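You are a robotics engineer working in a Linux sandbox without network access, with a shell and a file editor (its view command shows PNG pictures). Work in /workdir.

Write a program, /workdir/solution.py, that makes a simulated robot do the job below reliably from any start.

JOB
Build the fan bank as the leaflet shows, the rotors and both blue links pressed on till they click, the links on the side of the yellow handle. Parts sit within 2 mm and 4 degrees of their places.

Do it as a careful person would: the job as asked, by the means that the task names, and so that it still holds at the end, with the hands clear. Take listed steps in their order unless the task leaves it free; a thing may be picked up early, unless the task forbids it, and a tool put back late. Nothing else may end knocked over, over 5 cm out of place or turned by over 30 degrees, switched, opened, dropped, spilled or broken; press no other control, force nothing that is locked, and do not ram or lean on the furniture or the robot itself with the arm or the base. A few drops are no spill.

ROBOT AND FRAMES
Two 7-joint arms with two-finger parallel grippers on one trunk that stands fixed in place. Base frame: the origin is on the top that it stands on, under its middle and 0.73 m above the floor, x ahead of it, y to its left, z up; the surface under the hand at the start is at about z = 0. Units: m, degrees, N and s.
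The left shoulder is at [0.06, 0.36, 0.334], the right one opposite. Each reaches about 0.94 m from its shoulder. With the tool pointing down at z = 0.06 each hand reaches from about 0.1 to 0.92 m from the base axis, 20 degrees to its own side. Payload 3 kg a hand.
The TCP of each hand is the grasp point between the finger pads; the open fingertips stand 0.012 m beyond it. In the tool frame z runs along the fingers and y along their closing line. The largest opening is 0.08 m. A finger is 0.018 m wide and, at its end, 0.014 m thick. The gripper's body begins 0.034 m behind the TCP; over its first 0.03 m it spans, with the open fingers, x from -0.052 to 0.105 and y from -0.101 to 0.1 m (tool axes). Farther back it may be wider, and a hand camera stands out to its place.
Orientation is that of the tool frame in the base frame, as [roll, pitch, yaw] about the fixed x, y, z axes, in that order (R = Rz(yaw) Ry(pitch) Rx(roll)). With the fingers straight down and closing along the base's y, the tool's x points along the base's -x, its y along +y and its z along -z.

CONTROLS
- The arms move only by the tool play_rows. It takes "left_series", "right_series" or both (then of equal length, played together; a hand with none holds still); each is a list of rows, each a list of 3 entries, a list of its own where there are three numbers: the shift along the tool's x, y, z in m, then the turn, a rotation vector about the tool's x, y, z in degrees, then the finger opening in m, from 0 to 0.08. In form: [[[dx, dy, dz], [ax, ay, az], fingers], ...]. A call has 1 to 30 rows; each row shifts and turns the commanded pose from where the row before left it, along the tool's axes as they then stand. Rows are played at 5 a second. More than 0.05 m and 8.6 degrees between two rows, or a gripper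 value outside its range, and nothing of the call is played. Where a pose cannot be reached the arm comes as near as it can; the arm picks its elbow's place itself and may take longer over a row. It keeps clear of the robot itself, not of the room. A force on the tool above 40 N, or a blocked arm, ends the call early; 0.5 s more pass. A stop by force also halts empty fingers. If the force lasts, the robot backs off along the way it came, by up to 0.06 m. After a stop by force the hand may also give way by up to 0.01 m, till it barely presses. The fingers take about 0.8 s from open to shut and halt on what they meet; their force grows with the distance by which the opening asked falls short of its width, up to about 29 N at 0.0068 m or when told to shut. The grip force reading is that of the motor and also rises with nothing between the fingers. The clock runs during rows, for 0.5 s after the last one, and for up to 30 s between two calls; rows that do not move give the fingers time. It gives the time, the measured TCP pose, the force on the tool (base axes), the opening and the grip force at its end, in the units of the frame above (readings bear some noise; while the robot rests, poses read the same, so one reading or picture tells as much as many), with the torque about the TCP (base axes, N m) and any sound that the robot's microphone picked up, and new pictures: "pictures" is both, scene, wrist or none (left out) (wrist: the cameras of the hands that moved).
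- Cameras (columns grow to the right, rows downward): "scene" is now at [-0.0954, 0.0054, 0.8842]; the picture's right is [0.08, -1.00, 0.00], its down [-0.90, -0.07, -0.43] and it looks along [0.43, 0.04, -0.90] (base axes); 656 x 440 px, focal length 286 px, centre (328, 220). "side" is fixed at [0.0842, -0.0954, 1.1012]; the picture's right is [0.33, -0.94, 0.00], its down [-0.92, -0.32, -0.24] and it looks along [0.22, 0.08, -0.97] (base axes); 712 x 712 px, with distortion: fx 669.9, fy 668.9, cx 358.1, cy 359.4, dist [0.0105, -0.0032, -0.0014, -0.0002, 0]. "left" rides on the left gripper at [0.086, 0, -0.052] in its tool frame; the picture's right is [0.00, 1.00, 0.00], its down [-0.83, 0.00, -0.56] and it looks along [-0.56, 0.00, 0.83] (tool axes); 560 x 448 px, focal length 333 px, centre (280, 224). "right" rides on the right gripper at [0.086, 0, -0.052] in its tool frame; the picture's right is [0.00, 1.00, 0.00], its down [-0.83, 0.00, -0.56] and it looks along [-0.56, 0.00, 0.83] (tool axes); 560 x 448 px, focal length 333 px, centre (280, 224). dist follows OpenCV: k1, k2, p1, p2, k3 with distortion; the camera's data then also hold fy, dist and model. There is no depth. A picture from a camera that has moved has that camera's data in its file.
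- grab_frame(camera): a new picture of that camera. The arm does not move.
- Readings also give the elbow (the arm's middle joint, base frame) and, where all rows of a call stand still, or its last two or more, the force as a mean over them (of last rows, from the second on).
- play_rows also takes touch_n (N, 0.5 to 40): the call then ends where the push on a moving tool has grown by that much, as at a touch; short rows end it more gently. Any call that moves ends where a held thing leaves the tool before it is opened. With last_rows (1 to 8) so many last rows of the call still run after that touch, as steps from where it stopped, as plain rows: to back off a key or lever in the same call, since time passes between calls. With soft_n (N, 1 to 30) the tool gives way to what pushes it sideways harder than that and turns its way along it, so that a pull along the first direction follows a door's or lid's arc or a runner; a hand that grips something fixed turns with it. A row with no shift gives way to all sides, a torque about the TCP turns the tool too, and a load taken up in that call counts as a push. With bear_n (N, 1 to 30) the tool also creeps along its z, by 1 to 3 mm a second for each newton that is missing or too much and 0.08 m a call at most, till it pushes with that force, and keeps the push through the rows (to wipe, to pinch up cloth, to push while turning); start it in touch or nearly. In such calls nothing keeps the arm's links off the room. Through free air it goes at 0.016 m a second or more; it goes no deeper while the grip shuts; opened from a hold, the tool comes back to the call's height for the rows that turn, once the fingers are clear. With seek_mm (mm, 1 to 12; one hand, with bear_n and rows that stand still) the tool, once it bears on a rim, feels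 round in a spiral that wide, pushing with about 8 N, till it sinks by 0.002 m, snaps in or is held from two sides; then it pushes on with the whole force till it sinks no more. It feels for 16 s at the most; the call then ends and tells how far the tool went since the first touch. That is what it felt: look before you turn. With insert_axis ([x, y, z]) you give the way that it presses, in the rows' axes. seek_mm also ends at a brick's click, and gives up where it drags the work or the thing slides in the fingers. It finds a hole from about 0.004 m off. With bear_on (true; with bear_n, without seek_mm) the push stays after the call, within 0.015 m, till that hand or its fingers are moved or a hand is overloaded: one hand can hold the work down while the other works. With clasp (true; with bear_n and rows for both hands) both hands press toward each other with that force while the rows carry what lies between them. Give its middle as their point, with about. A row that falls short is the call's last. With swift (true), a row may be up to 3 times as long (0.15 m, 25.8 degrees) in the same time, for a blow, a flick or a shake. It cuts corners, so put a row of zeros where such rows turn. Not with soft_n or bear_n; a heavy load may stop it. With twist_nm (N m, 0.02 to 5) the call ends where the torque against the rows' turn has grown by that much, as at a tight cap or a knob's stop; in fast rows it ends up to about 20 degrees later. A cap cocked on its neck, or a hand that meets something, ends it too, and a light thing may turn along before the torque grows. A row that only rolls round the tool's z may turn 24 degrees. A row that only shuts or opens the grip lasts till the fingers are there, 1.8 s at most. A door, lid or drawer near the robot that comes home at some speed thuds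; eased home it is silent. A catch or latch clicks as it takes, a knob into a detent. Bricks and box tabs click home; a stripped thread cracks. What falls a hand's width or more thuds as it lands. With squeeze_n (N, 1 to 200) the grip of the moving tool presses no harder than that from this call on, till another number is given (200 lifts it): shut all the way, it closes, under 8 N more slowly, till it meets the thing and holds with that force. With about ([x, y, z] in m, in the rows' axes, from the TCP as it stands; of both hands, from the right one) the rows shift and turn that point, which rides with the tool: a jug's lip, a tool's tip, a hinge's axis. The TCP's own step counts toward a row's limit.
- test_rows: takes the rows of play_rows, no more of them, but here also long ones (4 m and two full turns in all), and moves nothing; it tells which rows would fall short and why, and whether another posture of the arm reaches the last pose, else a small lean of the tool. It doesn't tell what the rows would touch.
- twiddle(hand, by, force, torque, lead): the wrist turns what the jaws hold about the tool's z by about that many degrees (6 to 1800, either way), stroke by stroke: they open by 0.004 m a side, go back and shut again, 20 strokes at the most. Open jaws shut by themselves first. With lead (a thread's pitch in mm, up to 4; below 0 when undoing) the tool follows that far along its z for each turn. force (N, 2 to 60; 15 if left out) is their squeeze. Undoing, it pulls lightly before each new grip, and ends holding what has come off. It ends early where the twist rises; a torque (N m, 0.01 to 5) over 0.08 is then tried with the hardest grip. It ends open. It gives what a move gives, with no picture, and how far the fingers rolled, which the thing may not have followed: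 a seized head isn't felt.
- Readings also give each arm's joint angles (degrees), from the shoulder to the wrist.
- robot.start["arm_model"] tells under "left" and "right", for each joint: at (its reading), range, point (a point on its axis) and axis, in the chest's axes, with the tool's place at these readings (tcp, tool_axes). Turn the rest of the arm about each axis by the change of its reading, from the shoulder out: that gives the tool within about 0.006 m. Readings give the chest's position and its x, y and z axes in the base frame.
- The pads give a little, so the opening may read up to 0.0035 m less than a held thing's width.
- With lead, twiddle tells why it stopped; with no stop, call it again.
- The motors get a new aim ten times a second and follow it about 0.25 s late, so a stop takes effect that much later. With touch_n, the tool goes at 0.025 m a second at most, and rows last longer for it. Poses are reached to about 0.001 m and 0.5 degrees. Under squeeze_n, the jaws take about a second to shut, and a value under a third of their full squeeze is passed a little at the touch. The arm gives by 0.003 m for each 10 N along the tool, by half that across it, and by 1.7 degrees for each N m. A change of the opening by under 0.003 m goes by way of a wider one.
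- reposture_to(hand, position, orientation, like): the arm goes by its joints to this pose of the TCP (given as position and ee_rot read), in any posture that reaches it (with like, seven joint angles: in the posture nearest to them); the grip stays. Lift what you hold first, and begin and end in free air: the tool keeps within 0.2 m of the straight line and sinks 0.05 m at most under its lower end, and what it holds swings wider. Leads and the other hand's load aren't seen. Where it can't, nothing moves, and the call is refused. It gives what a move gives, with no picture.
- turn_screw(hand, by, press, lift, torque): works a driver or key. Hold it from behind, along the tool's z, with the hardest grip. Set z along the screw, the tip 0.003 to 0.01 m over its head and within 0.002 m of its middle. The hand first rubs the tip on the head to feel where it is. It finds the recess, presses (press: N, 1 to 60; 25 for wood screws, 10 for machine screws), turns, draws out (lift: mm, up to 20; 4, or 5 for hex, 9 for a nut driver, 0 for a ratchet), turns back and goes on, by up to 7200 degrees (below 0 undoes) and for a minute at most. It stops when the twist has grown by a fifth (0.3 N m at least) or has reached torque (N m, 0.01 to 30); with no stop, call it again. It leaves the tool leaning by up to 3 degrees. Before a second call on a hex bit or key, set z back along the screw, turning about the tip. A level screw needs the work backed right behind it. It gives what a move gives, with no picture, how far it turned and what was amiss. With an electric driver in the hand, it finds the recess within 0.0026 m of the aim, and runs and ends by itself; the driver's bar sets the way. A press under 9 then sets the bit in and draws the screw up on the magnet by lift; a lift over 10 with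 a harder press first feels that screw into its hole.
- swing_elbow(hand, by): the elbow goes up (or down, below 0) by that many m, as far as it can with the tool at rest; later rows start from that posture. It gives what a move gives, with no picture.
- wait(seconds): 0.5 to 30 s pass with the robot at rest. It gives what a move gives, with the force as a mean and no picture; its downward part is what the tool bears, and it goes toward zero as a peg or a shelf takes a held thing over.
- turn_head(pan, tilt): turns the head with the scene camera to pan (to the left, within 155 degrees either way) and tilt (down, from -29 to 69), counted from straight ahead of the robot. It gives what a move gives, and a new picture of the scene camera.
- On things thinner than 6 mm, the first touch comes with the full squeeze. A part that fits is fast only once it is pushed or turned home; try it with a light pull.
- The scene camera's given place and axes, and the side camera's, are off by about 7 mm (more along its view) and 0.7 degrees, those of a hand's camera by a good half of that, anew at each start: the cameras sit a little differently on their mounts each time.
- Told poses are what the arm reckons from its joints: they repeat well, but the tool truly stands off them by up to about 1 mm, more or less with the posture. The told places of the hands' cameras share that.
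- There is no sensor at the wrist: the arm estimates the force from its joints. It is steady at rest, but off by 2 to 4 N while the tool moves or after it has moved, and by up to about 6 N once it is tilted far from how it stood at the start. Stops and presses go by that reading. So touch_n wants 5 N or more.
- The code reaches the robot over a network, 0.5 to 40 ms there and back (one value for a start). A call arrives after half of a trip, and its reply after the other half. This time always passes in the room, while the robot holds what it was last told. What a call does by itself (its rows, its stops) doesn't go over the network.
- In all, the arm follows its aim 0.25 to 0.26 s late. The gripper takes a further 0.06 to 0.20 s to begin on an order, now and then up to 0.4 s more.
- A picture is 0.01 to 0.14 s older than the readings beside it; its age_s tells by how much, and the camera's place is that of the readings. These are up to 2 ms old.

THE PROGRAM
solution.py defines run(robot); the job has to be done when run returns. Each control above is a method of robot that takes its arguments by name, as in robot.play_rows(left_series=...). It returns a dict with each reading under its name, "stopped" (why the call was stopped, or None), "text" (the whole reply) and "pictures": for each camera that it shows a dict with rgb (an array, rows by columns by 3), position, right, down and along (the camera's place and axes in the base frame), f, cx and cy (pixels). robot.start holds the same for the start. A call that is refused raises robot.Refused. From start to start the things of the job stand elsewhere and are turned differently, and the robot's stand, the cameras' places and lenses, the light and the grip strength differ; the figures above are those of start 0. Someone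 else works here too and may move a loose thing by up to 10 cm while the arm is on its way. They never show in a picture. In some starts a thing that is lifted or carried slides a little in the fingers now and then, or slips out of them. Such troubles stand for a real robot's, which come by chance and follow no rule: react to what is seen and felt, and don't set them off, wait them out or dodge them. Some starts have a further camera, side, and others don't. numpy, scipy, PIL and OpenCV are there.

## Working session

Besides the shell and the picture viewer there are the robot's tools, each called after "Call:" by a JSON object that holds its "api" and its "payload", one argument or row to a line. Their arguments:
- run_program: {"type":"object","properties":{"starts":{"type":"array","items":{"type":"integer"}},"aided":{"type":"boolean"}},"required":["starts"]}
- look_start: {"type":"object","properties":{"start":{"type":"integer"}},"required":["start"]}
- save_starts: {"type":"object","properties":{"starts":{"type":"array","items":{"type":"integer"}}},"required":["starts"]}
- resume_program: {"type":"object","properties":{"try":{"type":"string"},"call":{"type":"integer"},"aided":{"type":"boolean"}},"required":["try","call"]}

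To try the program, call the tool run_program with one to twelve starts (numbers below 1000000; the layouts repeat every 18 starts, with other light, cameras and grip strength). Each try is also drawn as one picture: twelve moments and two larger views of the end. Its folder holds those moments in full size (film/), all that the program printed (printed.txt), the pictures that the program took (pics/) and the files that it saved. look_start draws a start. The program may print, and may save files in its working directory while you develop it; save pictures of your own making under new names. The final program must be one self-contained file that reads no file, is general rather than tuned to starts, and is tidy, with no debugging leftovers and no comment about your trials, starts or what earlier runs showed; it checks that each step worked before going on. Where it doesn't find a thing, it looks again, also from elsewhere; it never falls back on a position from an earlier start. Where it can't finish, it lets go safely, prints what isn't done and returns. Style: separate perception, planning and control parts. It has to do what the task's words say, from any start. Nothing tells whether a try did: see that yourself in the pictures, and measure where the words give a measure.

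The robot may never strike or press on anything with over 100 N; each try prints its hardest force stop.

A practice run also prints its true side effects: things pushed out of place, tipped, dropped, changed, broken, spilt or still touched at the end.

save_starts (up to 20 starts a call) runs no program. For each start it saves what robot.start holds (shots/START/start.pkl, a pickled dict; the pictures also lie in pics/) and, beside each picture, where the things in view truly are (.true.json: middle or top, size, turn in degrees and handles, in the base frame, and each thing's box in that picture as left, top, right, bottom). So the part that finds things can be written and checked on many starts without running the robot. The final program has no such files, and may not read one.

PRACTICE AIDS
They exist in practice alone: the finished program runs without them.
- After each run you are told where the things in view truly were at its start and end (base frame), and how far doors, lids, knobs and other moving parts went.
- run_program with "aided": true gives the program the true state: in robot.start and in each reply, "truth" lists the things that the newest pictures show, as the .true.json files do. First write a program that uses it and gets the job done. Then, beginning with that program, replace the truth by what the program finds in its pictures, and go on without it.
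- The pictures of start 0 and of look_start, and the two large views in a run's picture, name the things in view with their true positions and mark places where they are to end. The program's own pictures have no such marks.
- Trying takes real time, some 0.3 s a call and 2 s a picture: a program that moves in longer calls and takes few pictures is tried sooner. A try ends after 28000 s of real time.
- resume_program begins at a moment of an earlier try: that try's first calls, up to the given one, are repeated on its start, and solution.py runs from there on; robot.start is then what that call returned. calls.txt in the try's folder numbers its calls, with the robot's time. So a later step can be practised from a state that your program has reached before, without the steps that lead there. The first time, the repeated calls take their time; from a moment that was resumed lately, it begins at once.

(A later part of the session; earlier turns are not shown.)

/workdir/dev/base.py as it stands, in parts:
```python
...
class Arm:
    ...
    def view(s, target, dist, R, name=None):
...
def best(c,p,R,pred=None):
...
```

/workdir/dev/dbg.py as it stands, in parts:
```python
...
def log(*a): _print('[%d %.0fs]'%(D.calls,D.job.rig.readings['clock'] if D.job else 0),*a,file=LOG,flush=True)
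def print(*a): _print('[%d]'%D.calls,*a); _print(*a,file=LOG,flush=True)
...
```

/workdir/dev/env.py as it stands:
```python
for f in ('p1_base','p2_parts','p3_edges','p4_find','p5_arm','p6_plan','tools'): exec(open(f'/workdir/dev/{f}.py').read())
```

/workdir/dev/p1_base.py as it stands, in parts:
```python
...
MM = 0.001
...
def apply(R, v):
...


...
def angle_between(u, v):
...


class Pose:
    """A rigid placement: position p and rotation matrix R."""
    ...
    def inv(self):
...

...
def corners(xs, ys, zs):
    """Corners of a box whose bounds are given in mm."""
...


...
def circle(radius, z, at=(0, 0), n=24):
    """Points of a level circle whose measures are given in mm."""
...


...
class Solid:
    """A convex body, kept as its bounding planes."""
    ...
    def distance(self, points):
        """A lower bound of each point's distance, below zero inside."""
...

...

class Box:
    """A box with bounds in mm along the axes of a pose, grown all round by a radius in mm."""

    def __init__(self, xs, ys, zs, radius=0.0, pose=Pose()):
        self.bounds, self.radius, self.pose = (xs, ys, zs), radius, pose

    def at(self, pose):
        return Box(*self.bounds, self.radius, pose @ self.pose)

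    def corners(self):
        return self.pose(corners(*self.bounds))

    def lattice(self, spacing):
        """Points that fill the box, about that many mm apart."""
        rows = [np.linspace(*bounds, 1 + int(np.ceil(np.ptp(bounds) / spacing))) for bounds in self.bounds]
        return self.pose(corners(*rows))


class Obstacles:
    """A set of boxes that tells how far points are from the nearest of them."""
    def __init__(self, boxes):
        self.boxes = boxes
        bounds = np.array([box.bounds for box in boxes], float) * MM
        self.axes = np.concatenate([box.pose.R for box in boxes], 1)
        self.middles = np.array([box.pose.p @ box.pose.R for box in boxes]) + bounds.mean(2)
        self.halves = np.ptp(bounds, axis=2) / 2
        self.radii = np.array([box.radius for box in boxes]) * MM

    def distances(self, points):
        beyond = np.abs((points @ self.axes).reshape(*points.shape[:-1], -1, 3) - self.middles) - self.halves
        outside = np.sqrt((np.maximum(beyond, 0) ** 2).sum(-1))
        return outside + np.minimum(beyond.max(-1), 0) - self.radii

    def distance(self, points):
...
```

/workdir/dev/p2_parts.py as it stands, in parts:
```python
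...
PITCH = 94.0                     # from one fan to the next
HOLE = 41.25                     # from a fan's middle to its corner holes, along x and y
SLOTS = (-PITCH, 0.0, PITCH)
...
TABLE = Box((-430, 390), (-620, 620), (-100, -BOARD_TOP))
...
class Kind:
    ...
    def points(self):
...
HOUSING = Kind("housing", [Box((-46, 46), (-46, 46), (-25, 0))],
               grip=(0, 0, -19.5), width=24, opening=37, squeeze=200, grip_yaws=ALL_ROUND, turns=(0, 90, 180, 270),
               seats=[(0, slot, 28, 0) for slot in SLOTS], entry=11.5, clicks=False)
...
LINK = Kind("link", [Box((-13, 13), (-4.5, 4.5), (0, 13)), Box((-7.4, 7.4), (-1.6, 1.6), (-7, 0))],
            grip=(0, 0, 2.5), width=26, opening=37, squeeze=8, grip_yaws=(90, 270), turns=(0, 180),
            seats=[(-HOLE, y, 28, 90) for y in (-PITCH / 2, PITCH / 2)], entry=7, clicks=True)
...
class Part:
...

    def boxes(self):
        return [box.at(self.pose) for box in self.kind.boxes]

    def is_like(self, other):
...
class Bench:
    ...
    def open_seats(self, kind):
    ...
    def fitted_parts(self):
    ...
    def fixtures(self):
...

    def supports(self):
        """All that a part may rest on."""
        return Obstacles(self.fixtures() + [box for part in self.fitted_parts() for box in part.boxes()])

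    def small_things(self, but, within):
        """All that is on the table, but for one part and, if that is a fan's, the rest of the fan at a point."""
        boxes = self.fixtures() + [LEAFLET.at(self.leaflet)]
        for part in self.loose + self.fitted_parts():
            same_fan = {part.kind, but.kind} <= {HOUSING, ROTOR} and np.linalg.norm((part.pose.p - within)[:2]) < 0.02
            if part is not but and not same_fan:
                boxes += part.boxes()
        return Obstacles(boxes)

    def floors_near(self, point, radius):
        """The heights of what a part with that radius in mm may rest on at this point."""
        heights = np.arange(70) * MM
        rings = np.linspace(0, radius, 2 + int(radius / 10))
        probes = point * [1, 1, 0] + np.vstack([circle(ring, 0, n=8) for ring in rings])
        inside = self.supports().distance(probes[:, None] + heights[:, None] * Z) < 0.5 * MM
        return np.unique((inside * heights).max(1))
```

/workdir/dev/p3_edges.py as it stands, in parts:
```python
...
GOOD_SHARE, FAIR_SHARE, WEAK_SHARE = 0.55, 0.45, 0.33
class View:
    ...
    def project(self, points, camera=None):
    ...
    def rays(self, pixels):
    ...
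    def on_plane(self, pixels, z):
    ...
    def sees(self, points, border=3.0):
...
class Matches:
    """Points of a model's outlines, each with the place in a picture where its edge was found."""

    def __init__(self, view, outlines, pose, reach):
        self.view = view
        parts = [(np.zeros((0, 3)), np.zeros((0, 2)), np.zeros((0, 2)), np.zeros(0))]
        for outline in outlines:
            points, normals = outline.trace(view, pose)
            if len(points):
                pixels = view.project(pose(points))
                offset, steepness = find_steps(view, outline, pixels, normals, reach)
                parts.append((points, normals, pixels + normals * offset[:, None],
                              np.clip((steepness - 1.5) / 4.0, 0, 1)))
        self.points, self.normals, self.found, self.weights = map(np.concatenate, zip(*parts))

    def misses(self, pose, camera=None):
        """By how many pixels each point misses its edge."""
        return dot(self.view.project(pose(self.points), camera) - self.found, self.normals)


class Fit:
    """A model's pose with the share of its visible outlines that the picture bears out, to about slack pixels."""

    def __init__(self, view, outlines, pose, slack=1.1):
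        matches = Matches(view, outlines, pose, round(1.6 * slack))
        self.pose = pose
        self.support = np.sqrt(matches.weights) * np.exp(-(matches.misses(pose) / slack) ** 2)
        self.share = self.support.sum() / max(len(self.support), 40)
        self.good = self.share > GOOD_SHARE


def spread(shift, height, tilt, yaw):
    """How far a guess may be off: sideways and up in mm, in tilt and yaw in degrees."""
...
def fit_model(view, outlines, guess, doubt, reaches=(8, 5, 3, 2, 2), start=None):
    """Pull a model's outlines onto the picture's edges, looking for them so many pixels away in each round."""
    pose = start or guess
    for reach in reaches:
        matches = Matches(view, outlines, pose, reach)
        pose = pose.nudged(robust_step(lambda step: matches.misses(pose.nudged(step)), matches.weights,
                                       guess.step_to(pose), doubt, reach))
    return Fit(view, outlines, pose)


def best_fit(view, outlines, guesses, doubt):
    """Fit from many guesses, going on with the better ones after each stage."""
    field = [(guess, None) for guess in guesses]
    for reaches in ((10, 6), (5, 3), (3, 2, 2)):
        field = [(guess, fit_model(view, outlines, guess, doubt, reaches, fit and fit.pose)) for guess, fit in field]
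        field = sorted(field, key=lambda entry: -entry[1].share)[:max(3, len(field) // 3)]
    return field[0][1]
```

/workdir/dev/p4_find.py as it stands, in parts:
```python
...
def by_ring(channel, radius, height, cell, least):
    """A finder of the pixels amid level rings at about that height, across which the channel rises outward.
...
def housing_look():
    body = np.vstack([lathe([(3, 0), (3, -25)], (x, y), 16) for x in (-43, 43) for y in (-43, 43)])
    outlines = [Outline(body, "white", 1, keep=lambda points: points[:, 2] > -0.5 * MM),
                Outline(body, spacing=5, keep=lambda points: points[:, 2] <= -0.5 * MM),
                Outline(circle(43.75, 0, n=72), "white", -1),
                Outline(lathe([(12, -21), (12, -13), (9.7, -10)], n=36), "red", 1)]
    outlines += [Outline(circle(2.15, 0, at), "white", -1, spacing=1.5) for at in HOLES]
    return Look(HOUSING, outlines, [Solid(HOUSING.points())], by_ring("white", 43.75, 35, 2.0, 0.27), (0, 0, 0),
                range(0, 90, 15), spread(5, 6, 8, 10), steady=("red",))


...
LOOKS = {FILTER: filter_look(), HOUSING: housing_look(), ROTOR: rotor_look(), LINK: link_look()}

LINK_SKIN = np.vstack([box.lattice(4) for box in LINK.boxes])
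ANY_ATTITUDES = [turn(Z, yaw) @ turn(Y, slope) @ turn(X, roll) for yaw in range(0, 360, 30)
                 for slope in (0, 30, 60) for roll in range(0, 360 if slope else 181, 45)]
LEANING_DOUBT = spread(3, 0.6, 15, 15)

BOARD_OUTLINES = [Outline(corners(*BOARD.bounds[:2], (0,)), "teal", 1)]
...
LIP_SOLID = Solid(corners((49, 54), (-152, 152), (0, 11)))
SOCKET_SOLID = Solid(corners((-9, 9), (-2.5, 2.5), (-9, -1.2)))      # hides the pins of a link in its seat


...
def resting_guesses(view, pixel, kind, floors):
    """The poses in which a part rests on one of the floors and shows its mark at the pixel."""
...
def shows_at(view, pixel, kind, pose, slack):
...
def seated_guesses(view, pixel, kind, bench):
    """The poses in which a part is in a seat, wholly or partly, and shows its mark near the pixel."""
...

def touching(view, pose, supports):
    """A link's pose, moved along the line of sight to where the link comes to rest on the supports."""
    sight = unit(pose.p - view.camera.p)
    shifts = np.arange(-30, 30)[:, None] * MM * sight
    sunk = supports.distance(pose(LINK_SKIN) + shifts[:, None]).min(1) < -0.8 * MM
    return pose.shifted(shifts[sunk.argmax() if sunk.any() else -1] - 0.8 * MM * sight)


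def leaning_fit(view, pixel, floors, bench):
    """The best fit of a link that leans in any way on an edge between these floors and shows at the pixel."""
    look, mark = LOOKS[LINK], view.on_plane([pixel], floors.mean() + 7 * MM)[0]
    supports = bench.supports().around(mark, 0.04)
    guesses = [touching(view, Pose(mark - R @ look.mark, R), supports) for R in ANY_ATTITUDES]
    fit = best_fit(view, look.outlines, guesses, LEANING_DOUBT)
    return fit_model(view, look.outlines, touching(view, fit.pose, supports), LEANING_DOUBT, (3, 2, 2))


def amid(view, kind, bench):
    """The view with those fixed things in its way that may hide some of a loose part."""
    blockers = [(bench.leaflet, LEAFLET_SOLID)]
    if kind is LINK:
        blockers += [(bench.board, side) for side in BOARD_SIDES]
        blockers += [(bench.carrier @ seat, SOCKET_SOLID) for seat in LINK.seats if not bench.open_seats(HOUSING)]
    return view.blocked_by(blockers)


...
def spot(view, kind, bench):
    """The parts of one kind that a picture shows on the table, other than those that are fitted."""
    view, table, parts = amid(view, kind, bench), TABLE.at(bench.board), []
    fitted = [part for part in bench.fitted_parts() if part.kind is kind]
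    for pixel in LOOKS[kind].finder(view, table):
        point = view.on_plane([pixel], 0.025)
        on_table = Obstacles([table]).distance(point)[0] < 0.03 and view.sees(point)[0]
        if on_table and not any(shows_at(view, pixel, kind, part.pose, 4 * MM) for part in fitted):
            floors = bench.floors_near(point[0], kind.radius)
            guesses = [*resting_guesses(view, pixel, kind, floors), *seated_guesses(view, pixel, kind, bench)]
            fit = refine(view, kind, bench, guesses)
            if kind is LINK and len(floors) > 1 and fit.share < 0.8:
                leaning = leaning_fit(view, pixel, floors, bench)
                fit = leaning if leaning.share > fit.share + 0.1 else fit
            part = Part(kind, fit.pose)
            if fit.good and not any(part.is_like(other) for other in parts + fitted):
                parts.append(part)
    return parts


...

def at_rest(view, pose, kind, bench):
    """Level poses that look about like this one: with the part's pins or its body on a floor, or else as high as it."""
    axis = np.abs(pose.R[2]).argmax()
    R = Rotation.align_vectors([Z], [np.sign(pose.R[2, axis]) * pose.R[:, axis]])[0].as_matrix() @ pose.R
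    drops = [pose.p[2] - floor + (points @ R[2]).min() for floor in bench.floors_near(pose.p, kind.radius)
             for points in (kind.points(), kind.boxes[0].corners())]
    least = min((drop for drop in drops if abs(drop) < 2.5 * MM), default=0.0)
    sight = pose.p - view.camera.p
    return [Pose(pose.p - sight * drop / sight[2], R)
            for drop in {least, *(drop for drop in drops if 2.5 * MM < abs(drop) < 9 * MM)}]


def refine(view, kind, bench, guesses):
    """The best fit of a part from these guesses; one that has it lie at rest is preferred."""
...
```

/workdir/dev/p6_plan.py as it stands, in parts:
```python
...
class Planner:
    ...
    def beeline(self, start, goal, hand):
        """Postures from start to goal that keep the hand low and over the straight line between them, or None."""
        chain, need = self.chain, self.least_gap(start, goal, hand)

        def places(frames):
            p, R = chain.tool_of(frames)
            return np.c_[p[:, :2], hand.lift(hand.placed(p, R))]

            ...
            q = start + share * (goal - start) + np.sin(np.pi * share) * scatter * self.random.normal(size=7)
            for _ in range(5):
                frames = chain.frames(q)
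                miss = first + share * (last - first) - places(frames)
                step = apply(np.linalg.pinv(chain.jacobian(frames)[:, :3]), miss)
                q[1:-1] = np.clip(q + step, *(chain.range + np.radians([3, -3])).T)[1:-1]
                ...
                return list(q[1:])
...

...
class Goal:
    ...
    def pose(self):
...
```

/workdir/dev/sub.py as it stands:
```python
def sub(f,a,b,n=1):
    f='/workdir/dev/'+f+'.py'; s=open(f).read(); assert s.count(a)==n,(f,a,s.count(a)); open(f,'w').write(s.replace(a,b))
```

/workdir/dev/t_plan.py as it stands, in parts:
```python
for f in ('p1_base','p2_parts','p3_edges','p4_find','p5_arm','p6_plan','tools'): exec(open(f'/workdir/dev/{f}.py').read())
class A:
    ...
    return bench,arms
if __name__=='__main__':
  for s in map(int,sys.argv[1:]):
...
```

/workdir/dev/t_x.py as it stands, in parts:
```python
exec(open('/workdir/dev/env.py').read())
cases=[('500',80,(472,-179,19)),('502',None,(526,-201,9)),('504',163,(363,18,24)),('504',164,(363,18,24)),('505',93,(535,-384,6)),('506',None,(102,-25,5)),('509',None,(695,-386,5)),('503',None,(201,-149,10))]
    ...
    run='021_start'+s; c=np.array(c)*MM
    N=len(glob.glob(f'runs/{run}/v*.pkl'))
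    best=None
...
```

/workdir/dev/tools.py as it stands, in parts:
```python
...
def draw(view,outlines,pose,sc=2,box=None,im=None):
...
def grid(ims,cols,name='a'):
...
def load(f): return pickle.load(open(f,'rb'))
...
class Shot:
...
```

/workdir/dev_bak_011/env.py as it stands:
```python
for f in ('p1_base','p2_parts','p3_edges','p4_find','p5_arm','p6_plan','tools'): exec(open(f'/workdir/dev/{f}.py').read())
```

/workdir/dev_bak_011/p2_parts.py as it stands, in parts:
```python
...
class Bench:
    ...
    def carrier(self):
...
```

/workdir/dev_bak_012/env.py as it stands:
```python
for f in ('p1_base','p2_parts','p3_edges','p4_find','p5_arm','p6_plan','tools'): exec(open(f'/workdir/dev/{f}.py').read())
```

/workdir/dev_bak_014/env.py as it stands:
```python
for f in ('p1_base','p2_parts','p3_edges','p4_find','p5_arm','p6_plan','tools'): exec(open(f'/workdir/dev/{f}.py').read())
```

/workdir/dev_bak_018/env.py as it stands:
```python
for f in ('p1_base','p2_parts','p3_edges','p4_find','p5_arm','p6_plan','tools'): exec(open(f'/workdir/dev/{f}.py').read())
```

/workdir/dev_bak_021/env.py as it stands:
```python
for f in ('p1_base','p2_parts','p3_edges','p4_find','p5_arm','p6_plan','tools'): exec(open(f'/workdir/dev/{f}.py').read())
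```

```bash
cd /workdir; python - <<'E'
exec(open('dev/sub.py').read())
P='p6_plan'
sub(P,'''            for _ in range(5):
                frames = chain.frames(q)
                miss = first + share * (last - first) - places(frames)
''','''            aim = first + share * (last - first) + np.outer((share > 0) & (share < 1), 0.02 * scatter * Z)
            for _ in range(5):
                frames = chain.frames(q)
                miss = aim - places(frames)
''')
B='p1_base'
sub(B,'''class Box:
    """A box with bounds in mm along the axes of a pose, grown all round by a radius in mm."""

    def __init__(self, xs, ys, zs, radius=0.0, pose=Pose()):
        self.bounds, self.radius, self.pose = (xs, ys, zs), radius, pose

    def at(self, pose):
        return Box(*self.bounds, self.radius, pose @ self.pose)
''','''class BoredSolid(Solid):
    """A convex body with a bore of so many mm radius down its z axis, into which one sees from above."""

    def __init__(self, vertices, bore):
        super().__init__(vertices)
        self.bore, self.top = bore * MM, self.vertices[:, 2].max()

    def hides(self, eye, points, margin):
        mouth = points + (eye - points) * (self.top - points[:, 2:]) / (eye[2] - points[:, 2:])
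        in_sight = (np.hypot(*mouth.T[:2]) < self.bore - margin) & (np.hypot(*points.T[:2]) < self.bore + 3 * MM)
        return super().hides(eye, points, margin) & ~in_sight


class Box:
    """A box with bounds in mm along the axes of a pose, grown all round by a radius in mm.

    It may have a bore of so many mm radius through its middle, along z.
    """

    def __init__(self, xs, ys, zs, radius=0.0, pose=Pose(), bore=-np.inf):
        self.bounds, self.radius, self.pose, self.bore = (xs, ys, zs), radius, pose, bore

    def at(self, pose):
        return Box(*self.bounds, self.radius, pose @ self.pose, self.bore)
''')
sub(B,'''        self.radii = np.array([box.radius for box in boxes]) * MM

    def distances(self, points):
        beyond = np.abs((points @ self.axes).reshape(*points.shape[:-1], -1, 3) - self.middles) - self.halves
        outside = np.sqrt((np.maximum(beyond, 0) ** 2).sum(-1))
        return outside + np.minimum(beyond.max(-1), 0) - self.radii
''','''        self.radii, self.bores = np.array([(box.radius, box.bore) for box in boxes]).T * MM

    def distances(self, points):
        local = (points @ self.axes).reshape(*points.shape[:-1], -1, 3) - self.middles
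        beyond = np.abs(local) - self.halves
        if self.bores.max() > 0:
            beyond[..., 0] = np.maximum(beyond[..., 0], self.bores - np.hypot(local[..., 0], local[..., 1]))
        outside = np.sqrt((np.maximum(beyond, 0) ** 2).sum(-1))
        return outside + np.minimum(beyond.max(-1), 0) - self.radii
''')
K='p2_parts'
sub(K,'''HOLE = 41.25 ''','''BORE = 43.75                     # the radius of a housing's opening
HOLE = 41.25 ''')
sub(K,'''    def boxes(self):
        return [box.at(self.pose) for box in self.kind.boxes]
''','''    def boxes(self, against=None):
        """Its bulk, as a part of the given kind meets it: a link is small enough to get into a housing."""
        if against is LINK and self.kind is HOUSING:
            return [Box(*HOUSING.boxes[0].bounds, pose=self.pose, bore=BORE)]
        return [box.at(self.pose) for box in self.kind.boxes]
''')
sub(K,'''    def supports(self):
        """All that a part may rest on."""
        return Obstacles(self.fixtures() + [box for part in self.fitted_parts() for box in part.boxes()])
''','''    def supports(self, kind):
        """All that a part of that kind may rest on."""
        return Obstacles(self.fixtures() + [box for part in self.fitted_parts() for box in part.boxes(kind)])
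''')
sub(K,"boxes += part.boxes()","boxes += part.boxes(but.kind)")
sub(K,'''    def floors_near(self, point, radius):
        """The heights of what a part with that radius in mm may rest on at this point."""
        heights = np.arange(70) * MM
        rings = np.linspace(0, radius, 2 + int(radius / 10))
''','''    def floors_near(self, point, kind):
        """The heights of what a part of that kind may rest on at this point."""
        heights = np.arange(70) * MM
        rings = np.linspace(0, kind.radius, 2 + int(kind.radius / 10))
''')
sub(K,"inside = self.supports().distance","inside = self.supports(kind).distance")
F='p4_find'
sub(F,"bench.floors_near(point[0], kind.radius)","bench.floors_near(point[0], kind)")
sub(F,"bench.floors_near(pose.p, kind.radius)","bench.floors_near(pose.p, kind)")
sub(F,"bench.supports().around","bench.supports(LINK).around")
sub(F,'circle(43.75, 0, n=72)','circle(BORE, 0, n=72)')
sub(F,'by_ring("white", 43.75,','by_ring("white", BORE,')
sub(F,'''SOCKET_SOLID = Solid(corners((-9, 9), (-2.5, 2.5), (-9, -1.2)))      # hides the pins of a link in its seat
''','''WALLS_SOLID = BoredSolid(corners((-46, 46), (-46, 46), (-25, -1.2)), BORE)       # a housing, as it hides a link
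''')
sub(F,'''        blockers += [(bench.carrier @ seat, SOCKET_SOLID) for seat in LINK.seats if not bench.open_seats(HOUSING)]
''','''        blockers += [(part.pose, WALLS_SOLID) for part in bench.fitted_parts() if part.kind is HOUSING]
''')
E
cat > dev/t_link.py <<'E'
exec(open('/workdir/dev/env.py').read())
# all near views of oddly lying links in the stress runs
def cases(pattern):
    for run in sorted(glob.glob('runs/'+pattern)):
        run=run[5:]; seen={}
        for k in range(50,len(glob.glob(f'runs/{run}/v*.pkl'))+1):
            sh=Shot(run,k)
            if sh.load: continue
            for t in sh.d['truth'] or []:
                if 'link' not in t['name']: continue
                c=np.array(t['centre']); d=np.linalg.norm(c-sh.view.camera.p); z=c[2]*1000
                plain=(t['tilt']==90 and round(z) in (4,5,18,19)) or (t['tilt']<2 and round(z) in (10,24,25,50))
                key=tuple((c*200).round())
                px=sh.view.project(c[None])[0]
                if not plain and 0.14<d<0.19 and np.linalg.norm(px-[280,224])<60 and seen.get(key,0)<3:
                    seen[key]=seen.get(key,0)+1; yield run,k,t
if __name__=='__main__':
    f='/tmp/cases_%s.pkl'%sys.argv[1].strip('*')
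    if not os.path.exists(f): pickle.dump(list(cases(sys.argv[1])),open(f,'wb'))
    C=load(f); ims=[]; sel=eval(sys.argv[2]) if len(sys.argv)>2 else range(len(C))
    for i in sel:
        if i>=len(C): break
        run,k,t=C[i]; sh=Shot(run,k); c=np.array(t['centre']); t0=time.time()
        P=[p for p in spot(sh.view,LINK,sh.bench) if np.linalg.norm(p.pose.p-c)<0.035]
        v=amid(sh.view,LINK,sh.bench); loc=sh.bench.carrier.inv()(c)*1000
        print(i,run[-3:],k,'true',(c*1000).round(),'t%d'%t['tilt'],'BORE' if abs(loc[0])<44 and abs(loc[1])<140 and c[2]<0.048 else '',
              [('err',((p.pose([0,0,0.003])-c)*1000).round(1).tolist(),'t%d'%p.pose.tilt,'%.2f'%Fit(v,LOOKS[LINK].outlines,p.pose).share) for p in P],'%.1fs'%(time.time()-t0),flush=True)
        im=draw(v,LOOKS[LINK].outlines,P[0].pose,2,(240,240)) if P else cv2.resize(cv2.getRectSubPix(sh.view.rgb[...,::-1].copy(),(120,120),tuple(map(float,sh.view.project(c[None])[0]))),None,fx=2,fy=2)[::-1,::-1].copy()
        cv2.putText(im,str(i),(5,20),0,0.6,(0,0,255),2); ims.append(im)
    grid(ims,7,sys.argv[3] if len(sys.argv)>3 else 'a')
E
python dev/t_link.py '021_*' 'range(0)' 2>/dev/null; python -c "
import pickle; print(len(pickle.load(open('/tmp/cases_021_.pkl','rb'))))"
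(python dev/t_link.py '021_*' 'range(0,80,2)' a > /tmp/a.txt 2>&1 & python dev/t_link.py '021_*' 'range(1,80,2)' b > /tmp/b.txt 2>&1; wait); sort -n /tmp/a.txt /tmp/b.txt
```

```text
68
0 500 64 true [ 456. -460.   24.] t180  [('err', [-0.3, -0.5, -0.0], 't179', '0.92')] 1.6s
1 500 65 true [ 456. -460.   24.] t180  [('err', [-0.5, -0.4, -0.1], 't179', '0.91')] 1.5s
2 500 108 true [ 381. -402.   24.] t180  [('err', [0.5, 0.0, -0.0], 't179', '0.84')] 0.7s
3 500 109 true [ 381. -402.   24.] t180  [('err', [0.6, 0.2, -0.0], 't179', '0.82')] 0.7s
4 500 124 true [ 454. -315.   25.] t90  [('err', [-0.4, -0.7, -0.0], 't88', '0.81')] 11.9s
5 501 94 true [281.  57.  41.] t107 BORE [('err', [0.0, -0.8, 7.3], 't100', '0.81')] 9.0s
6 501 96 true [281.  57.  41.] t107 BORE [('err', [-0.5, -0.4, 7.5], 't101', '0.79')] 9.0s
7 501 98 true [281.  57.  41.] t107 BORE [('err', [-1.0, 0.0, 6.2], 't96', '0.76')] 8.7s
8 502 79 true [ 413. -175.   24.] t180  [('err', [-0.4, 0.8, -0.0], 't179', '0.94')] 0.7s
9 502 89 true [ 526. -201.    9.] t47  [] 0.7s
10 502 91 true [ 526. -201.    9.] t47  [] 0.8s
11 502 93 true [ 526. -201.    9.] t47  [] 0.7s
12 503 80 true [ 201. -149.   10.] t45  [('err', [0.1, 0.4, 0.7], 't47', '0.94')] 5.9s
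13 503 81 true [ 201. -149.   10.] t45  [('err', [10.6, 4.8, -5.5], 't90', '0.69')] 1.3s
14 503 84 true [ 555. -418.   10.] t180  [('err', [0.0, 0.6, 0.0], 't179', '0.97')] 0.8s
15 503 85 true [ 555. -418.   10.] t180  [('err', [0.1, 0.8, 0.0], 't179', '0.91')] 0.7s
16 503 100 true [ 328. -129.   38.] t103 BORE [('err', [1.1, -0.8, -11.4], 't90', '0.68')] 16.3s
17 503 102 true [ 328. -129.   38.] t103 BORE [('err', [5.0, -2.4, 4.5], 't89', '0.62')] 11.4s
18 503 104 true [ 201. -149.   10.] t45  [('err', [-0.1, 0.4, 0.1], 't47', '0.94')] 15.3s
19 503 110 true [ 328. -129.   38.] t103 BORE [('err', [-0.5, -0.0, 0.6], 't90', '0.74')] 10.4s
20 503 118 true [ 428. -375.   24.] t180  [('err', [0.1, 0.1, -0.0], 't179', '0.94')] 0.8s
21 503 146 true [ 328. -129.   37.] t103 BORE [('err', [-0.4, 0.3, 1.6], 't90', '0.67')] 10.4s
22 503 148 true [ 328. -129.   37.] t103 BORE [('err', [-0.4, 0.1, 1.6], 't90', '0.69')] 10.4s
23 503 150 true [ 328. -129.   37.] t103 BORE [('err', [-0.4, 0.3, 1.5], 't89', '0.67')] 11.1s
24 504 94 true [ 244. -209.   24.] t180  [('err', [0.6, -0.8, -0.0], 't179', '0.72')] 0.7s
25 504 95 true [ 244. -209.   24.] t180  [('err', [0.6, -0.7, -0.1], 't179', '0.87')] 0.7s
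26 504 143 true [363.  18.  24.] t3  [('err', [-0.5, 0.3, 0.0], 't0', '0.95')] 1.3s
27 504 147 true [363.  18.  24.] t3  [('err', [-0.4, 0.1, 0.0], 't0', '0.95')] 3.0s
28 504 151 true [363.  18.  24.] t3  [('err', [2.1, -1.8, 1.1], 't42', '0.84')] 8.1s
29 505 63 true [ 210. -286.   57.] t0  [] 0.0s
30 505 67 true [ 259. -231.   42.] t92 BORE [('err', [-0.4, 0.3, 7.5], 't88', '0.77')] 10.3s
31 505 69 true [ 259. -231.   42.] t92 BORE [('err', [-0.3, 0.4, 8.3], 't90', '0.72')] 10.3s
32 505 71 true [ 259. -231.   42.] t92 BORE [('err', [-0.2, 0.4, 8.3], 't93', '0.78')] 8.9s
33 505 85 true [ 535. -384.    6.] t90  [('err', [0.2, 0.2, -1.5], 't90', '0.84')] 0.7s
34 505 87 true [ 535. -384.    6.] t90  [('err', [0.4, 0.3, -1.5], 't89', '0.86')] 0.6s
35 505 89 true [ 535. -384.    6.] t90  [('err', [0.2, -0.1, -1.5], 't89', '0.89')] 0.7s
36 506 81 true [ 416. -294.   25.] t100  [('err', [-0.3, -0.1, 0.7], 't99', '0.94')] 5.6s
37 507 70 true [ 320. -490.   10.] t180  [('err', [-0.2, -0.3, 0.0], 't179', '0.92')] 0.7s
38 507 71 true [ 320. -490.   10.] t180  [('err', [-0.2, -0.1, 0.0], 't179', '0.93')] 0.7s
39 507 80 true [470. -91.  24.] t91  [('err', [0.0, -0.1, 0.3], 't93', '0.84')] 5.8s
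40 507 81 true [470. -91.  24.] t91  [('err', [-0.3, -0.3, 0.4], 't93', '0.95')] 5.8s
41 507 103 true [468. -97.  26.] t92  [('err', [-1.3, -0.6, 4.1], 't94', '0.75')] 5.8s
42 507 123 true [280. -46.  42.] t156 BORE [('err', [3.7, -0.9, 7.5], 't45', '0.80')] 10.0s
43 507 126 true [280. -46.  42.] t156 BORE [('err', [-0.9, -3.6, 0.5], 't89', '0.73')] 10.8s
44 507 139 true [280. -46.  42.] t156 BORE [('err', [0.2, -0.2, 7.4], 't159', '0.77')] 10.1s
45 508 76 true [ 462. -313.   32.] t0  [('err', [-0.3, -0.5, -0.1], 't0', '0.88')] 1.4s
46 508 80 true [ 424. -249.   24.] t180  [('err', [-0.3, 0.2, -0.0], 't179', '0.78')] 0.7s
47 508 81 true [ 424. -249.   24.] t180  [('err', [-0.5, 0.2, -0.1], 't179', '0.85')] 0.7s
48 508 108 true [262. -23.  41.] t157 BORE [('err', [1.3, -4.2, 8.8], 't48', '0.85')] 7.9s
49 508 109 true [262. -23.  41.] t157 BORE [('err', [0.4, -7.5, 10.0], 't90', '0.57')] 9.3s
50 508 114 true [262. -23.  41.] t157 BORE [('err', [1.1, -4.2, 9.2], 't49', '0.82')] 7.9s
51 509 98 true [276. -80.  52.] t90  [] 0.0s
52 509 107 true [ 526. -297.   10.] t180  [('err', [0.8, -0.5, 0.0], 't179', '0.93')] 0.7s
53 509 115 true [ 526. -297.   10.] t180  [('err', [0.3, -0.7, 0.0], 't179', '0.95')] 0.7s
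54 509 116 true [ 526. -297.   10.] t180  [('err', [0.3, -0.7, -0.0], 't179', '0.88')] 2.1s
55 510 129 true [ 368. -107.   30.] t132  [('err', [-0.3, 0.0, 0.2], 't131', '0.93')] 8.5s
56 510 130 true [ 368. -107.   30.] t132  [('err', [-11.7, 6.7, -3.0], 't89', '0.57')] 0.7s
57 510 135 true [ 369. -397.   24.] t180  [('err', [-0.1, -0.4, -0.0], 't179', '0.89')] 0.7s
58 510 154 true [ 286. -237.   40.] t68 BORE [] 8.7s
59 510 156 true [ 286. -237.   40.] t68 BORE [] 0.7s
60 510 158 true [ 286. -237.   40.] t68 BORE [] 8.0s
61 511 80 true [ 517. -118.    9.] t27  [('err', [0.1, -0.4, 0.4], 't27', '0.98')] 5.4s
62 511 81 true [ 517. -118.    9.] t27  [('err', [-4.1, -0.8, 1.0], 't0', '0.95')] 1.2s
63 511 84 true [ 447. -234.   24.] t180  [('err', [-0.5, 0.0, -0.6], 't176', '0.88')] 1.5s
64 511 85 true [ 447. -234.   24.] t180  [('err', [0.1, -0.1, -0.1], 't179', '0.85')] 1.5s
65 511 139 true [292. -23.  41.] t156 BORE [('err', [-0.2, 5.3, -14.5], 't89', '0.93')] 2.1s
66 511 141 true [292. -23.  41.] t156 BORE [('err', [-0.4, 5.5, -14.5], 't89', '0.93')] 2.1s
67 511 147 true [292. -23.  41.] t156 BORE [('err', [0.5, 0.4, -8.9], 't179', '0.72')] 11.0s
```

```bash
cd /workdir; python dev/t_link.py '021_*' '[5,9,13,16,19,28,30,41,42,44,48,49,56,58,59,60,62,65,67,43,17]' a > /dev/null
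```

```text
(no output)
```

View /workdir/v/a.png

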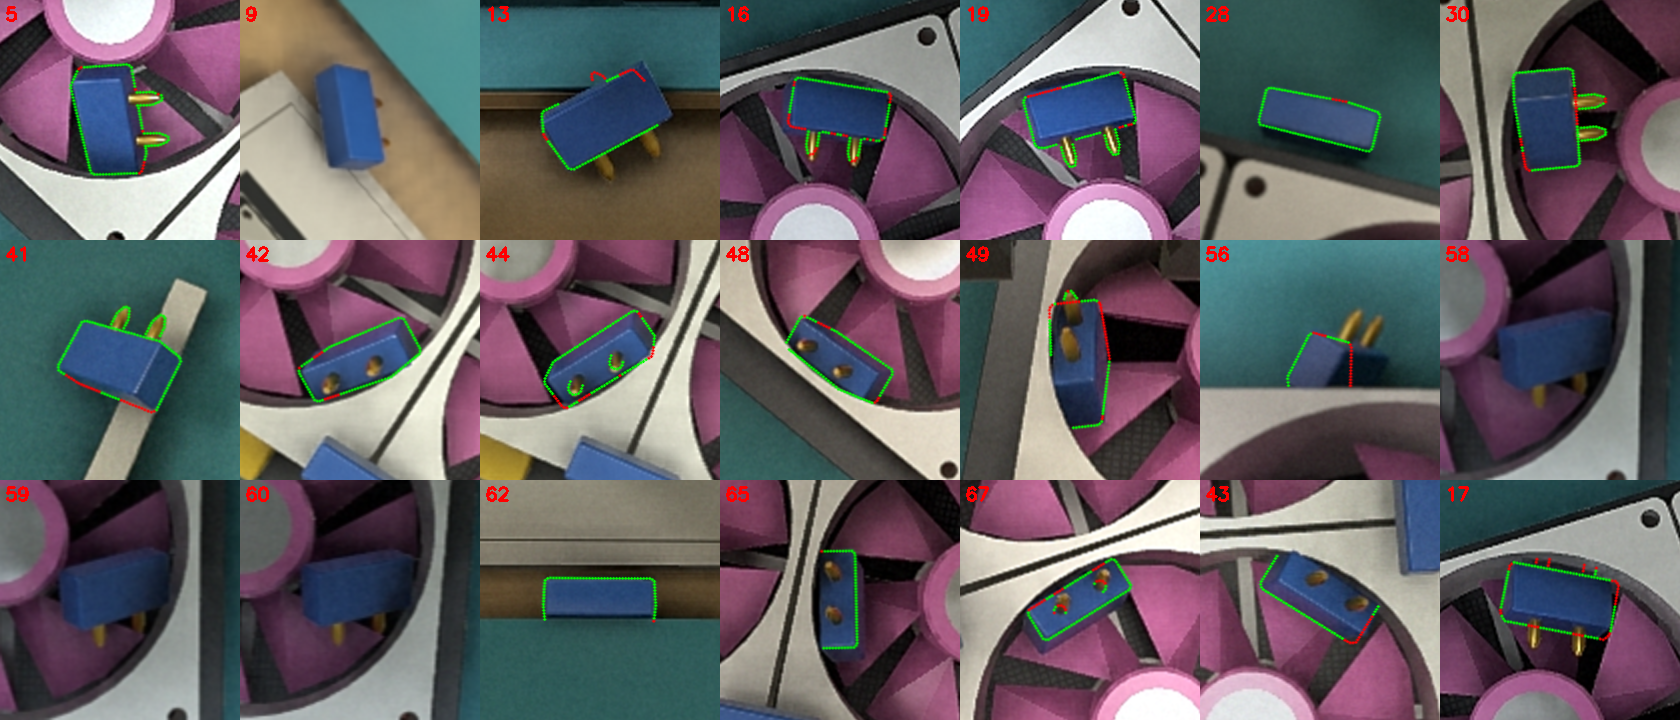

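```bash
cd /workdir; python - <<'E'
exec(open('dev/sub.py').read())
G='p3_edges'
sub(G,'''    """Points of a model's outlines, each with the place in a picture where its edge was found."""

    def __init__(self, view, outlines, pose, reach):
''','''    """Points of a model's outlines, each with the place in a picture where its edge was found."""

    def __init__(self, view, outlines, pose, reach):
''')
sub(G,'''class Fit:
    """A model's pose with the share of its visible outlines that the picture bears out, to about slack pixels."""

    def __init__(self, view, outlines, pose, slack=1.1):
        matches = Matches(view, outlines, pose, round(1.6 * slack))
''','''class JointMatches:
    """The matches of one model in several pictures."""

    def __init__(self, views, outlines, pose, reach):
        self.each = [Matches(view, outlines, pose, reach) for view in views]
        self.weights = np.concatenate([matches.weights for matches in self.each])

    def misses(self, pose):
        return np.concatenate([matches.misses(pose) for matches in self.each])


def match(view, outlines, pose, reach):
    return (JointMatches if isinstance(view, list) else Matches)(view, outlines, pose, reach)


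class Fit:
    """A model's pose with the share of its visible outlines that the picture bears out, to about slack pixels.

    Its evidence also counts how much is visible. In place of a view, a list of views may be given to any fit.
    """

    def __init__(self, view, outlines, pose, slack=1.1):
        matches = match(view, outlines, pose, round(1.6 * slack))
''')
sub(G,'''        self.good = self.share > GOOD_SHARE
''','''        self.evidence = (self.support - 0.4).sum()
        self.good = self.share > GOOD_SHARE
''')
sub(G,'''        matches = Matches(view, outlines, pose, reach)
        pose = pose.nudged''','''        matches = match(view, outlines, pose, reach)
        pose = pose.nudged''')
sub(G,'''def best_fit(view, outlines, guesses, doubt):''','''def best_fit(view, outlines, guesses, doubt, merit=lambda fit: fit.share):''')
sub(G,"key=lambda entry: -entry[1].share)","key=lambda entry: -merit(entry[1]))")
F='p4_find'
s=open('dev/p4_find.py').read(); a=s.index('def touching('); b=s.index('def amid(')
open('dev/p4_find.py','w').write(s[:a]+s[b:])
sub(F,'''            if kind is LINK and len(floors) > 1 and fit.share < 0.8:
                leaning = leaning_fit(view, pixel, floors, bench)
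                fit = leaning if leaning.share > fit.share + 0.1 else fit
''','')
sub(F,'''LINK_SKIN = np.vstack([box.lattice(4) for box in LINK.boxes])
''','')
sub(F,"LEANING_DOUBT = spread(3, 0.6, 15, 15)\n","")
sub(F,'''def at_rest(''','''def crossing(views, pixels):
    """The point nearest to the sight lines through these pixels, and by how much it misses them."""
    across = np.array([np.eye(3) - np.outer(ray, ray) for ray in (view.rays(p)[0] for view, p in zip(views, pixels))])
    eyes = np.array([view.camera.p for view in views])
    point = np.linalg.lstsq(across.sum(0), apply(across, eyes).sum(0), rcond=None)[0]
    return point, np.linalg.norm(apply(across, point - eyes), axis=1).sum()


def locate_link(views, bench, near):
    """The pose of a loose link near that point, however it leans or is wedged, from two pictures; or None."""
    look, views = LOOKS[LINK], [amid(view, LINK, bench) for view in views]
    crossings = [crossing(views, pixels) for pixels in itertools.product(*(look.finder(view, None) for view in views))]
    marks = [(miss + 0.3 * np.linalg.norm(point - near), point) for point, miss in crossings
             if all(np.linalg.norm(point - part.pose(look.mark)) > 8 * MM for part in bench.fitted_parts())]
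    doubt, mark = min(marks, key=lambda entry: entry[0], default=(np.inf, None))
    if doubt > 0.02:
        return None
    fit = best_fit(views, look.outlines, [Pose(mark - R @ look.mark, R) for R in ANY_ATTITUDES], spread(3, 3, 20, 20),
                   merit=lambda fit: fit.evidence)
    return fit.pose if fit.share > FAIR_SHARE else None


def at_rest(''')
E
cat > dev/t_two.py <<'E'
exec(open('/workdir/dev/t_link.py').read().split("if __name__")[0])
C=load('/tmp/cases_%s.pkl'%sys.argv[1].strip('*')); ims=[]; done=set()
for i in eval(sys.argv[2]):
    if i>=len(C): break
    run,k,t=C[i]; sh=Shot(run,k); c=np.array(t['centre']); best=None
    for j in range(k-6,k+9):
        try: o=Shot(run,j)
        except Exception: continue
        if o.load or not any('link' in u['name'] and np.linalg.norm(u['centre']-c)<0.0015 for u in o.d['truth'] or []): continue
        d=np.linalg.norm(c-o.view.camera.p); a=angle_between(c-o.view.camera.p,c-sh.view.camera.p)
        if a>12 and d<0.36 and o.view.sees(c[None],30)[0] and (best is None or min(a,25)/d>best[0]): best=(min(a,25)/d,o,j,a,d)
    if not best: continue
    t0=time.time(); views=[sh.view,best[1].view]; p=locate_link(views,sh.bench,c+[0.003,0.003,0.006]); vs=[amid(v,LINK,sh.bench) for v in views]
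    print(i,run[-3:],k,best[2],'a%d d%.2f'%best[3:],'true',(c*1000).round(),'t%d'%t['tilt'],p and ('err',((p([0,0,0.003])-c)*1000).round(1).tolist(),'t%d'%p.tilt,'%.2f'%Fit(vs,LOOKS[LINK].outlines,p).share),'%.1fs'%(time.time()-t0),flush=True)
    for v in vs:
        im=draw(v,LOOKS[LINK].outlines,p,2,(200,200)) if p else cv2.resize(cv2.getRectSubPix(v.rgb[...,::-1].copy(),(100,100),tuple(map(float,v.project(c[None])[0]))),None,fx=2,fy=2)[::-1,::-1].copy()
        im=cv2.resize(im,(200,200)); cv2.putText(im,str(i),(5,20),0,0.6,(0,0,255),2); ims.append(im)
grid(ims,8,sys.argv[3])
E
(python dev/t_two.py '021_*' '[0,4,5,6,9,10,12,13,16,17,19,21,24,26,28,30,31]' a > /tmp/a.txt 2>&1 & python dev/t_two.py '021_*' '[33,36,39,41,42,43,44,48,49,50,55,56,58,59,61,62,65,67]' b > /tmp/b.txt 2>&1; wait); sort -n /tmp/a.txt /tmp/b.txt
```

```text
0 500 64 66 a51 d0.12 true [ 456. -460.   24.] t180 ('err', [-0.6, -0.5, -0.5], 't179', '0.86') 6.8s
4 500 124 126 a44 d0.11 true [ 454. -315.   25.] t90 ('err', [-0.3, -0.8, -0.6], 't90', '0.76') 5.6s
5 501 94 99 a21 d0.27 true [281.  57.  41.] t107 ('err', [-0.3, 0.1, -0.3], 't110', '0.81') 5.0s
6 501 96 99 a20 d0.27 true [281.  57.  41.] t107 ('err', [-0.5, 0.2, 0.6], 't108', '0.82') 4.9s
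9 502 89 88 a21 d0.30 true [ 526. -201.    9.] t47 ('err', [-0.1, -0.2, -0.7], 't49', '0.89') 4.8s
10 502 91 88 a20 d0.30 true [ 526. -201.    9.] t47 ('err', [-0.4, 0.0, 0.1], 't49', '0.91') 4.8s
12 503 80 82 a53 d0.12 true [ 201. -149.   10.] t45 ('err', [0.2, 0.5, -0.5], 't45', '0.92') 5.5s
13 503 81 80 a38 d0.18 true [ 201. -149.   10.] t45 ('err', [0.1, 0.5, -0.3], 't46', '0.93') 5.3s
16 503 100 105 a67 d0.24 true [ 328. -129.   38.] t103 ('err', [0.1, 0.5, -0.8], 't101', '0.74') 5.2s
17 503 102 105 a60 d0.24 true [ 328. -129.   38.] t103 ('err', [-0.1, 0.2, -0.7], 't102', '0.76') 5.2s
19 503 110 105 a63 d0.24 true [ 328. -129.   38.] t103 ('err', [-0.0, 0.1, -0.7], 't102', '0.73') 5.2s
21 503 146 149 a18 d0.26 true [ 328. -129.   37.] t103 ('err', [-0.3, 0.3, 0.8], 't99', '0.92') 5.2s
24 504 94 96 a44 d0.12 true [ 244. -209.   24.] t180 ('err', [0.6, -1.0, -0.7], 't177', '0.72') 5.7s
26 504 143 149 a27 d0.13 true [363.  18.  24.] t3 ('err', [0.0, 0.1, 0.4], 't3', '0.84') 5.4s
28 504 151 152 a19 d0.15 true [363.  18.  24.] t3 ('err', [2.5, -0.2, -0.2], 't16', '0.88') 5.2s
30 505 67 72 a20 d0.26 true [ 259. -231.   42.] t92 ('err', [-0.2, 0.5, -0.5], 't92', '0.90') 4.9s
31 505 69 72 a20 d0.26 true [ 259. -231.   42.] t92 ('err', [-0.1, 0.5, -0.7], 't92', '0.89') 5.1s
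33 505 85 84 a30 d0.32 true [ 535. -384.    6.] t90 ('err', [0.0, 0.4, 1.9], 't91', '0.90') 6.0s
36 506 81 83 a53 d0.11 true [ 416. -294.   25.] t100 ('err', [-0.4, -0.1, 0.3], 't98', '0.79') 5.6s
39 507 80 82 a33 d0.11 true [470. -91.  24.] t91 ('err', [0.2, -0.3, -0.3], 't92', '0.86') 5.7s
41 507 103 105 a56 d0.11 true [468. -97.  26.] t92 ('err', [-0.0, -0.2, -0.1], 't92', '0.74') 5.5s
42 507 123 124 a42 d0.13 true [280. -46.  42.] t156 ('err', [-0.1, -0.3, -0.4], 't156', '0.85') 5.1s
43 507 126 124 a39 d0.13 true [280. -46.  42.] t156 ('err', [-0.1, -0.3, -0.4], 't156', '0.86') 5.2s
44 507 139 145 a21 d0.26 true [280. -46.  42.] t156 ('err', [-0.1, -0.2, 0.4], 't157', '0.86') 4.7s
48 508 108 115 a39 d0.13 true [262. -23.  41.] t157 ('err', [0.2, -0.9, -0.4], 't157', '0.78') 5.0s
49 508 109 117 a31 d0.17 true [262. -23.  41.] t157 ('err', [0.1, -0.7, -0.0], 't158', '0.77') 5.1s
50 508 114 118 a38 d0.13 true [262. -23.  41.] t157 ('err', [-0.1, -0.9, 0.3], 't157', '0.80') 5.2s
55 510 129 131 a48 d0.12 true [ 368. -107.   30.] t132 ('err', [0.3, -0.5, 0.1], 't131', '0.81') 5.4s
56 510 130 129 a39 d0.16 true [ 368. -107.   30.] t132 ('err', [-0.1, -0.1, 0.6], 't131', '0.85') 5.3s
58 510 154 157 a18 d0.26 true [ 286. -237.   40.] t68 ('err', [-0.3, 0.7, -0.3], 't66', '0.83') 5.3s
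59 510 156 157 a18 d0.26 true [ 286. -237.   40.] t68 ('err', [-0.3, 0.8, -0.0], 't67', '0.84') 5.1s
61 511 80 82 a50 d0.13 true [ 517. -118.    9.] t27 ('err', [0.1, -0.5, 0.1], 't27', '0.95') 5.5s
62 511 81 80 a37 d0.18 true [ 517. -118.    9.] t27 ('err', [0.1, -0.4, 0.6], 't26', '0.94') 5.1s
65 511 139 142 a22 d0.15 true [292. -23.  41.] t156 ('err', [-0.1, -0.2, 0.2], 't156', '0.83') 5.3s
67 511 147 142 a20 d0.15 true [292. -23.  41.] t156 ('err', [-0.1, -0.1, 0.1], 't156', '0.89') 5.3s
```

```bash
cd /workdir; cat > dev/t_far.py <<'E'
exec(open('/workdir/dev/env.py').read())
def cands(view,bench):
    kind=LINK; view,table=amid(view,kind,bench),TABLE.at(bench.board)
    fitted=[p for p in bench.fitted_parts() if p.kind is kind]
    for pixel in LOOKS[kind].finder(view,table):
        point=view.on_plane([pixel],0.025)
        if Obstacles([table]).distance(point)[0]<0.03 and view.sees(point)[0] and not any(shows_at(view,pixel,kind,p.pose,4*MM) for p in fitted):
            fit=refine(view,kind,bench,[*resting_guesses(view,pixel,kind,bench.floors_near(point[0],kind)),*seated_guesses(view,pixel,kind,bench)])
            yield pixel,fit
for run in sorted(glob.glob('runs/'+sys.argv[1])):
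    run=run[5:]; seen={}
    ks=[int(l.split('] v')[1].split()[0]) for l in open(f'runs/{run}/log.txt') if ' stock' in l]
    for k in ks:
        sh=Shot(run,k); T=[t for t in sh.d['truth'] or [] if 'link' in t['name']]
        if sh.view.camera.p[2]<0.2: continue
        key=str([np.round(np.array(t['centre'])*200) for t in T]); seen[key]=seen.get(key,0)+1
        if seen[key]>3: continue
        Cs=list(cands(sh.view,sh.bench)); used=set()
        for t in T:
            c=np.array(t['centre']); px=sh.view.project(c[None])[0]
            m=[(f.share,i) for i,(p,f) in enumerate(Cs) if np.linalg.norm(p-px)<22]; used|={i for _,i in m}
            if abs(c[2]-0.05)<0.0007 and t['tilt']<2 or not sh.view.sees(c[None],15)[0]: continue
            s=max(m)[0] if m else -1
            if s<0.6: print(run[-3:],k,'TRUE',(c*1000).round(),t['tilt'],'%.2f'%s,'vis',amid(sh.view,LINK,sh.bench).sees(c[None])[0],'d%.2f'%np.linalg.norm(c-sh.view.camera.p),flush=True)
        for i,(p,f) in enumerate(Cs):
            if i not in used and f.share>0.25: print(run[-3:],k,'false',(f.pose.p*1000).round(),'%.2f'%f.share,flush=True)
E
(python dev/t_far.py '021_start50[0-5]' > /tmp/a.txt 2>&1 & python dev/t_far.py '021_start50[6-9]' > /tmp/b.txt 2>&1; python dev/t_far.py '021_start51*' >> /tmp/b.txt 2>&1; wait); cat /tmp/a.txt /tmp/b.txt
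```

```text
500 12 false [264. -67.  46.] 0.30
500 123 TRUE [ 472. -179.   19.] 90 0.54 vis True d0.32
503 12 false [321.  15.  23.] 0.26
503 12 false [350. -50.  27.] 0.34
503 12 false [344.  38.  47.] 0.34
503 13 TRUE [ 405. -281.   19.] 90 0.57 vis True d0.45
503 13 false [260. -68.  24.] 0.25
503 83 TRUE [ 201. -149.   10.] 45 0.53 vis True d0.29
504 142 TRUE [363.  18.  24.] 3 0.59 vis True d0.28
504 150 TRUE [363.  18.  24.] 3 0.59 vis True d0.28
505 13 false [-35. -28.   7.] 0.48
505 62 TRUE [ 210. -286.   57.] 0 -1.00 vis True d0.24
505 63 TRUE [ 210. -286.   57.] 0 -1.00 vis True d0.15
505 67 TRUE [ 259. -231.   42.] 92 0.56 vis True d0.16
507 114 TRUE [280. -46.  42.] 156 0.56 vis True d0.40
508 13 TRUE [ 500. -299.   19.] 90 0.57 vis True d0.48
508 13 TRUE [ 360. -337.   19.] 90 -1.00 vis True d0.46
509 97 TRUE [276. -80.  52.] 90 -1.00 vis True d0.25
510 13 false [344.  38.  47.] 0.35
510 13 false [ 416. -142.   21.] 0.42
510 14 false [300.  -1.  32.] 0.25
510 14 false [310. -35.  32.] 0.26
510 76 TRUE [ 368. -106.   30.] 132 0.49 vis True d0.28
510 124 TRUE [ 368. -107.   30.] 132 0.48 vis True d0.33
510 153 false [249. -74.  26.] 0.27
```

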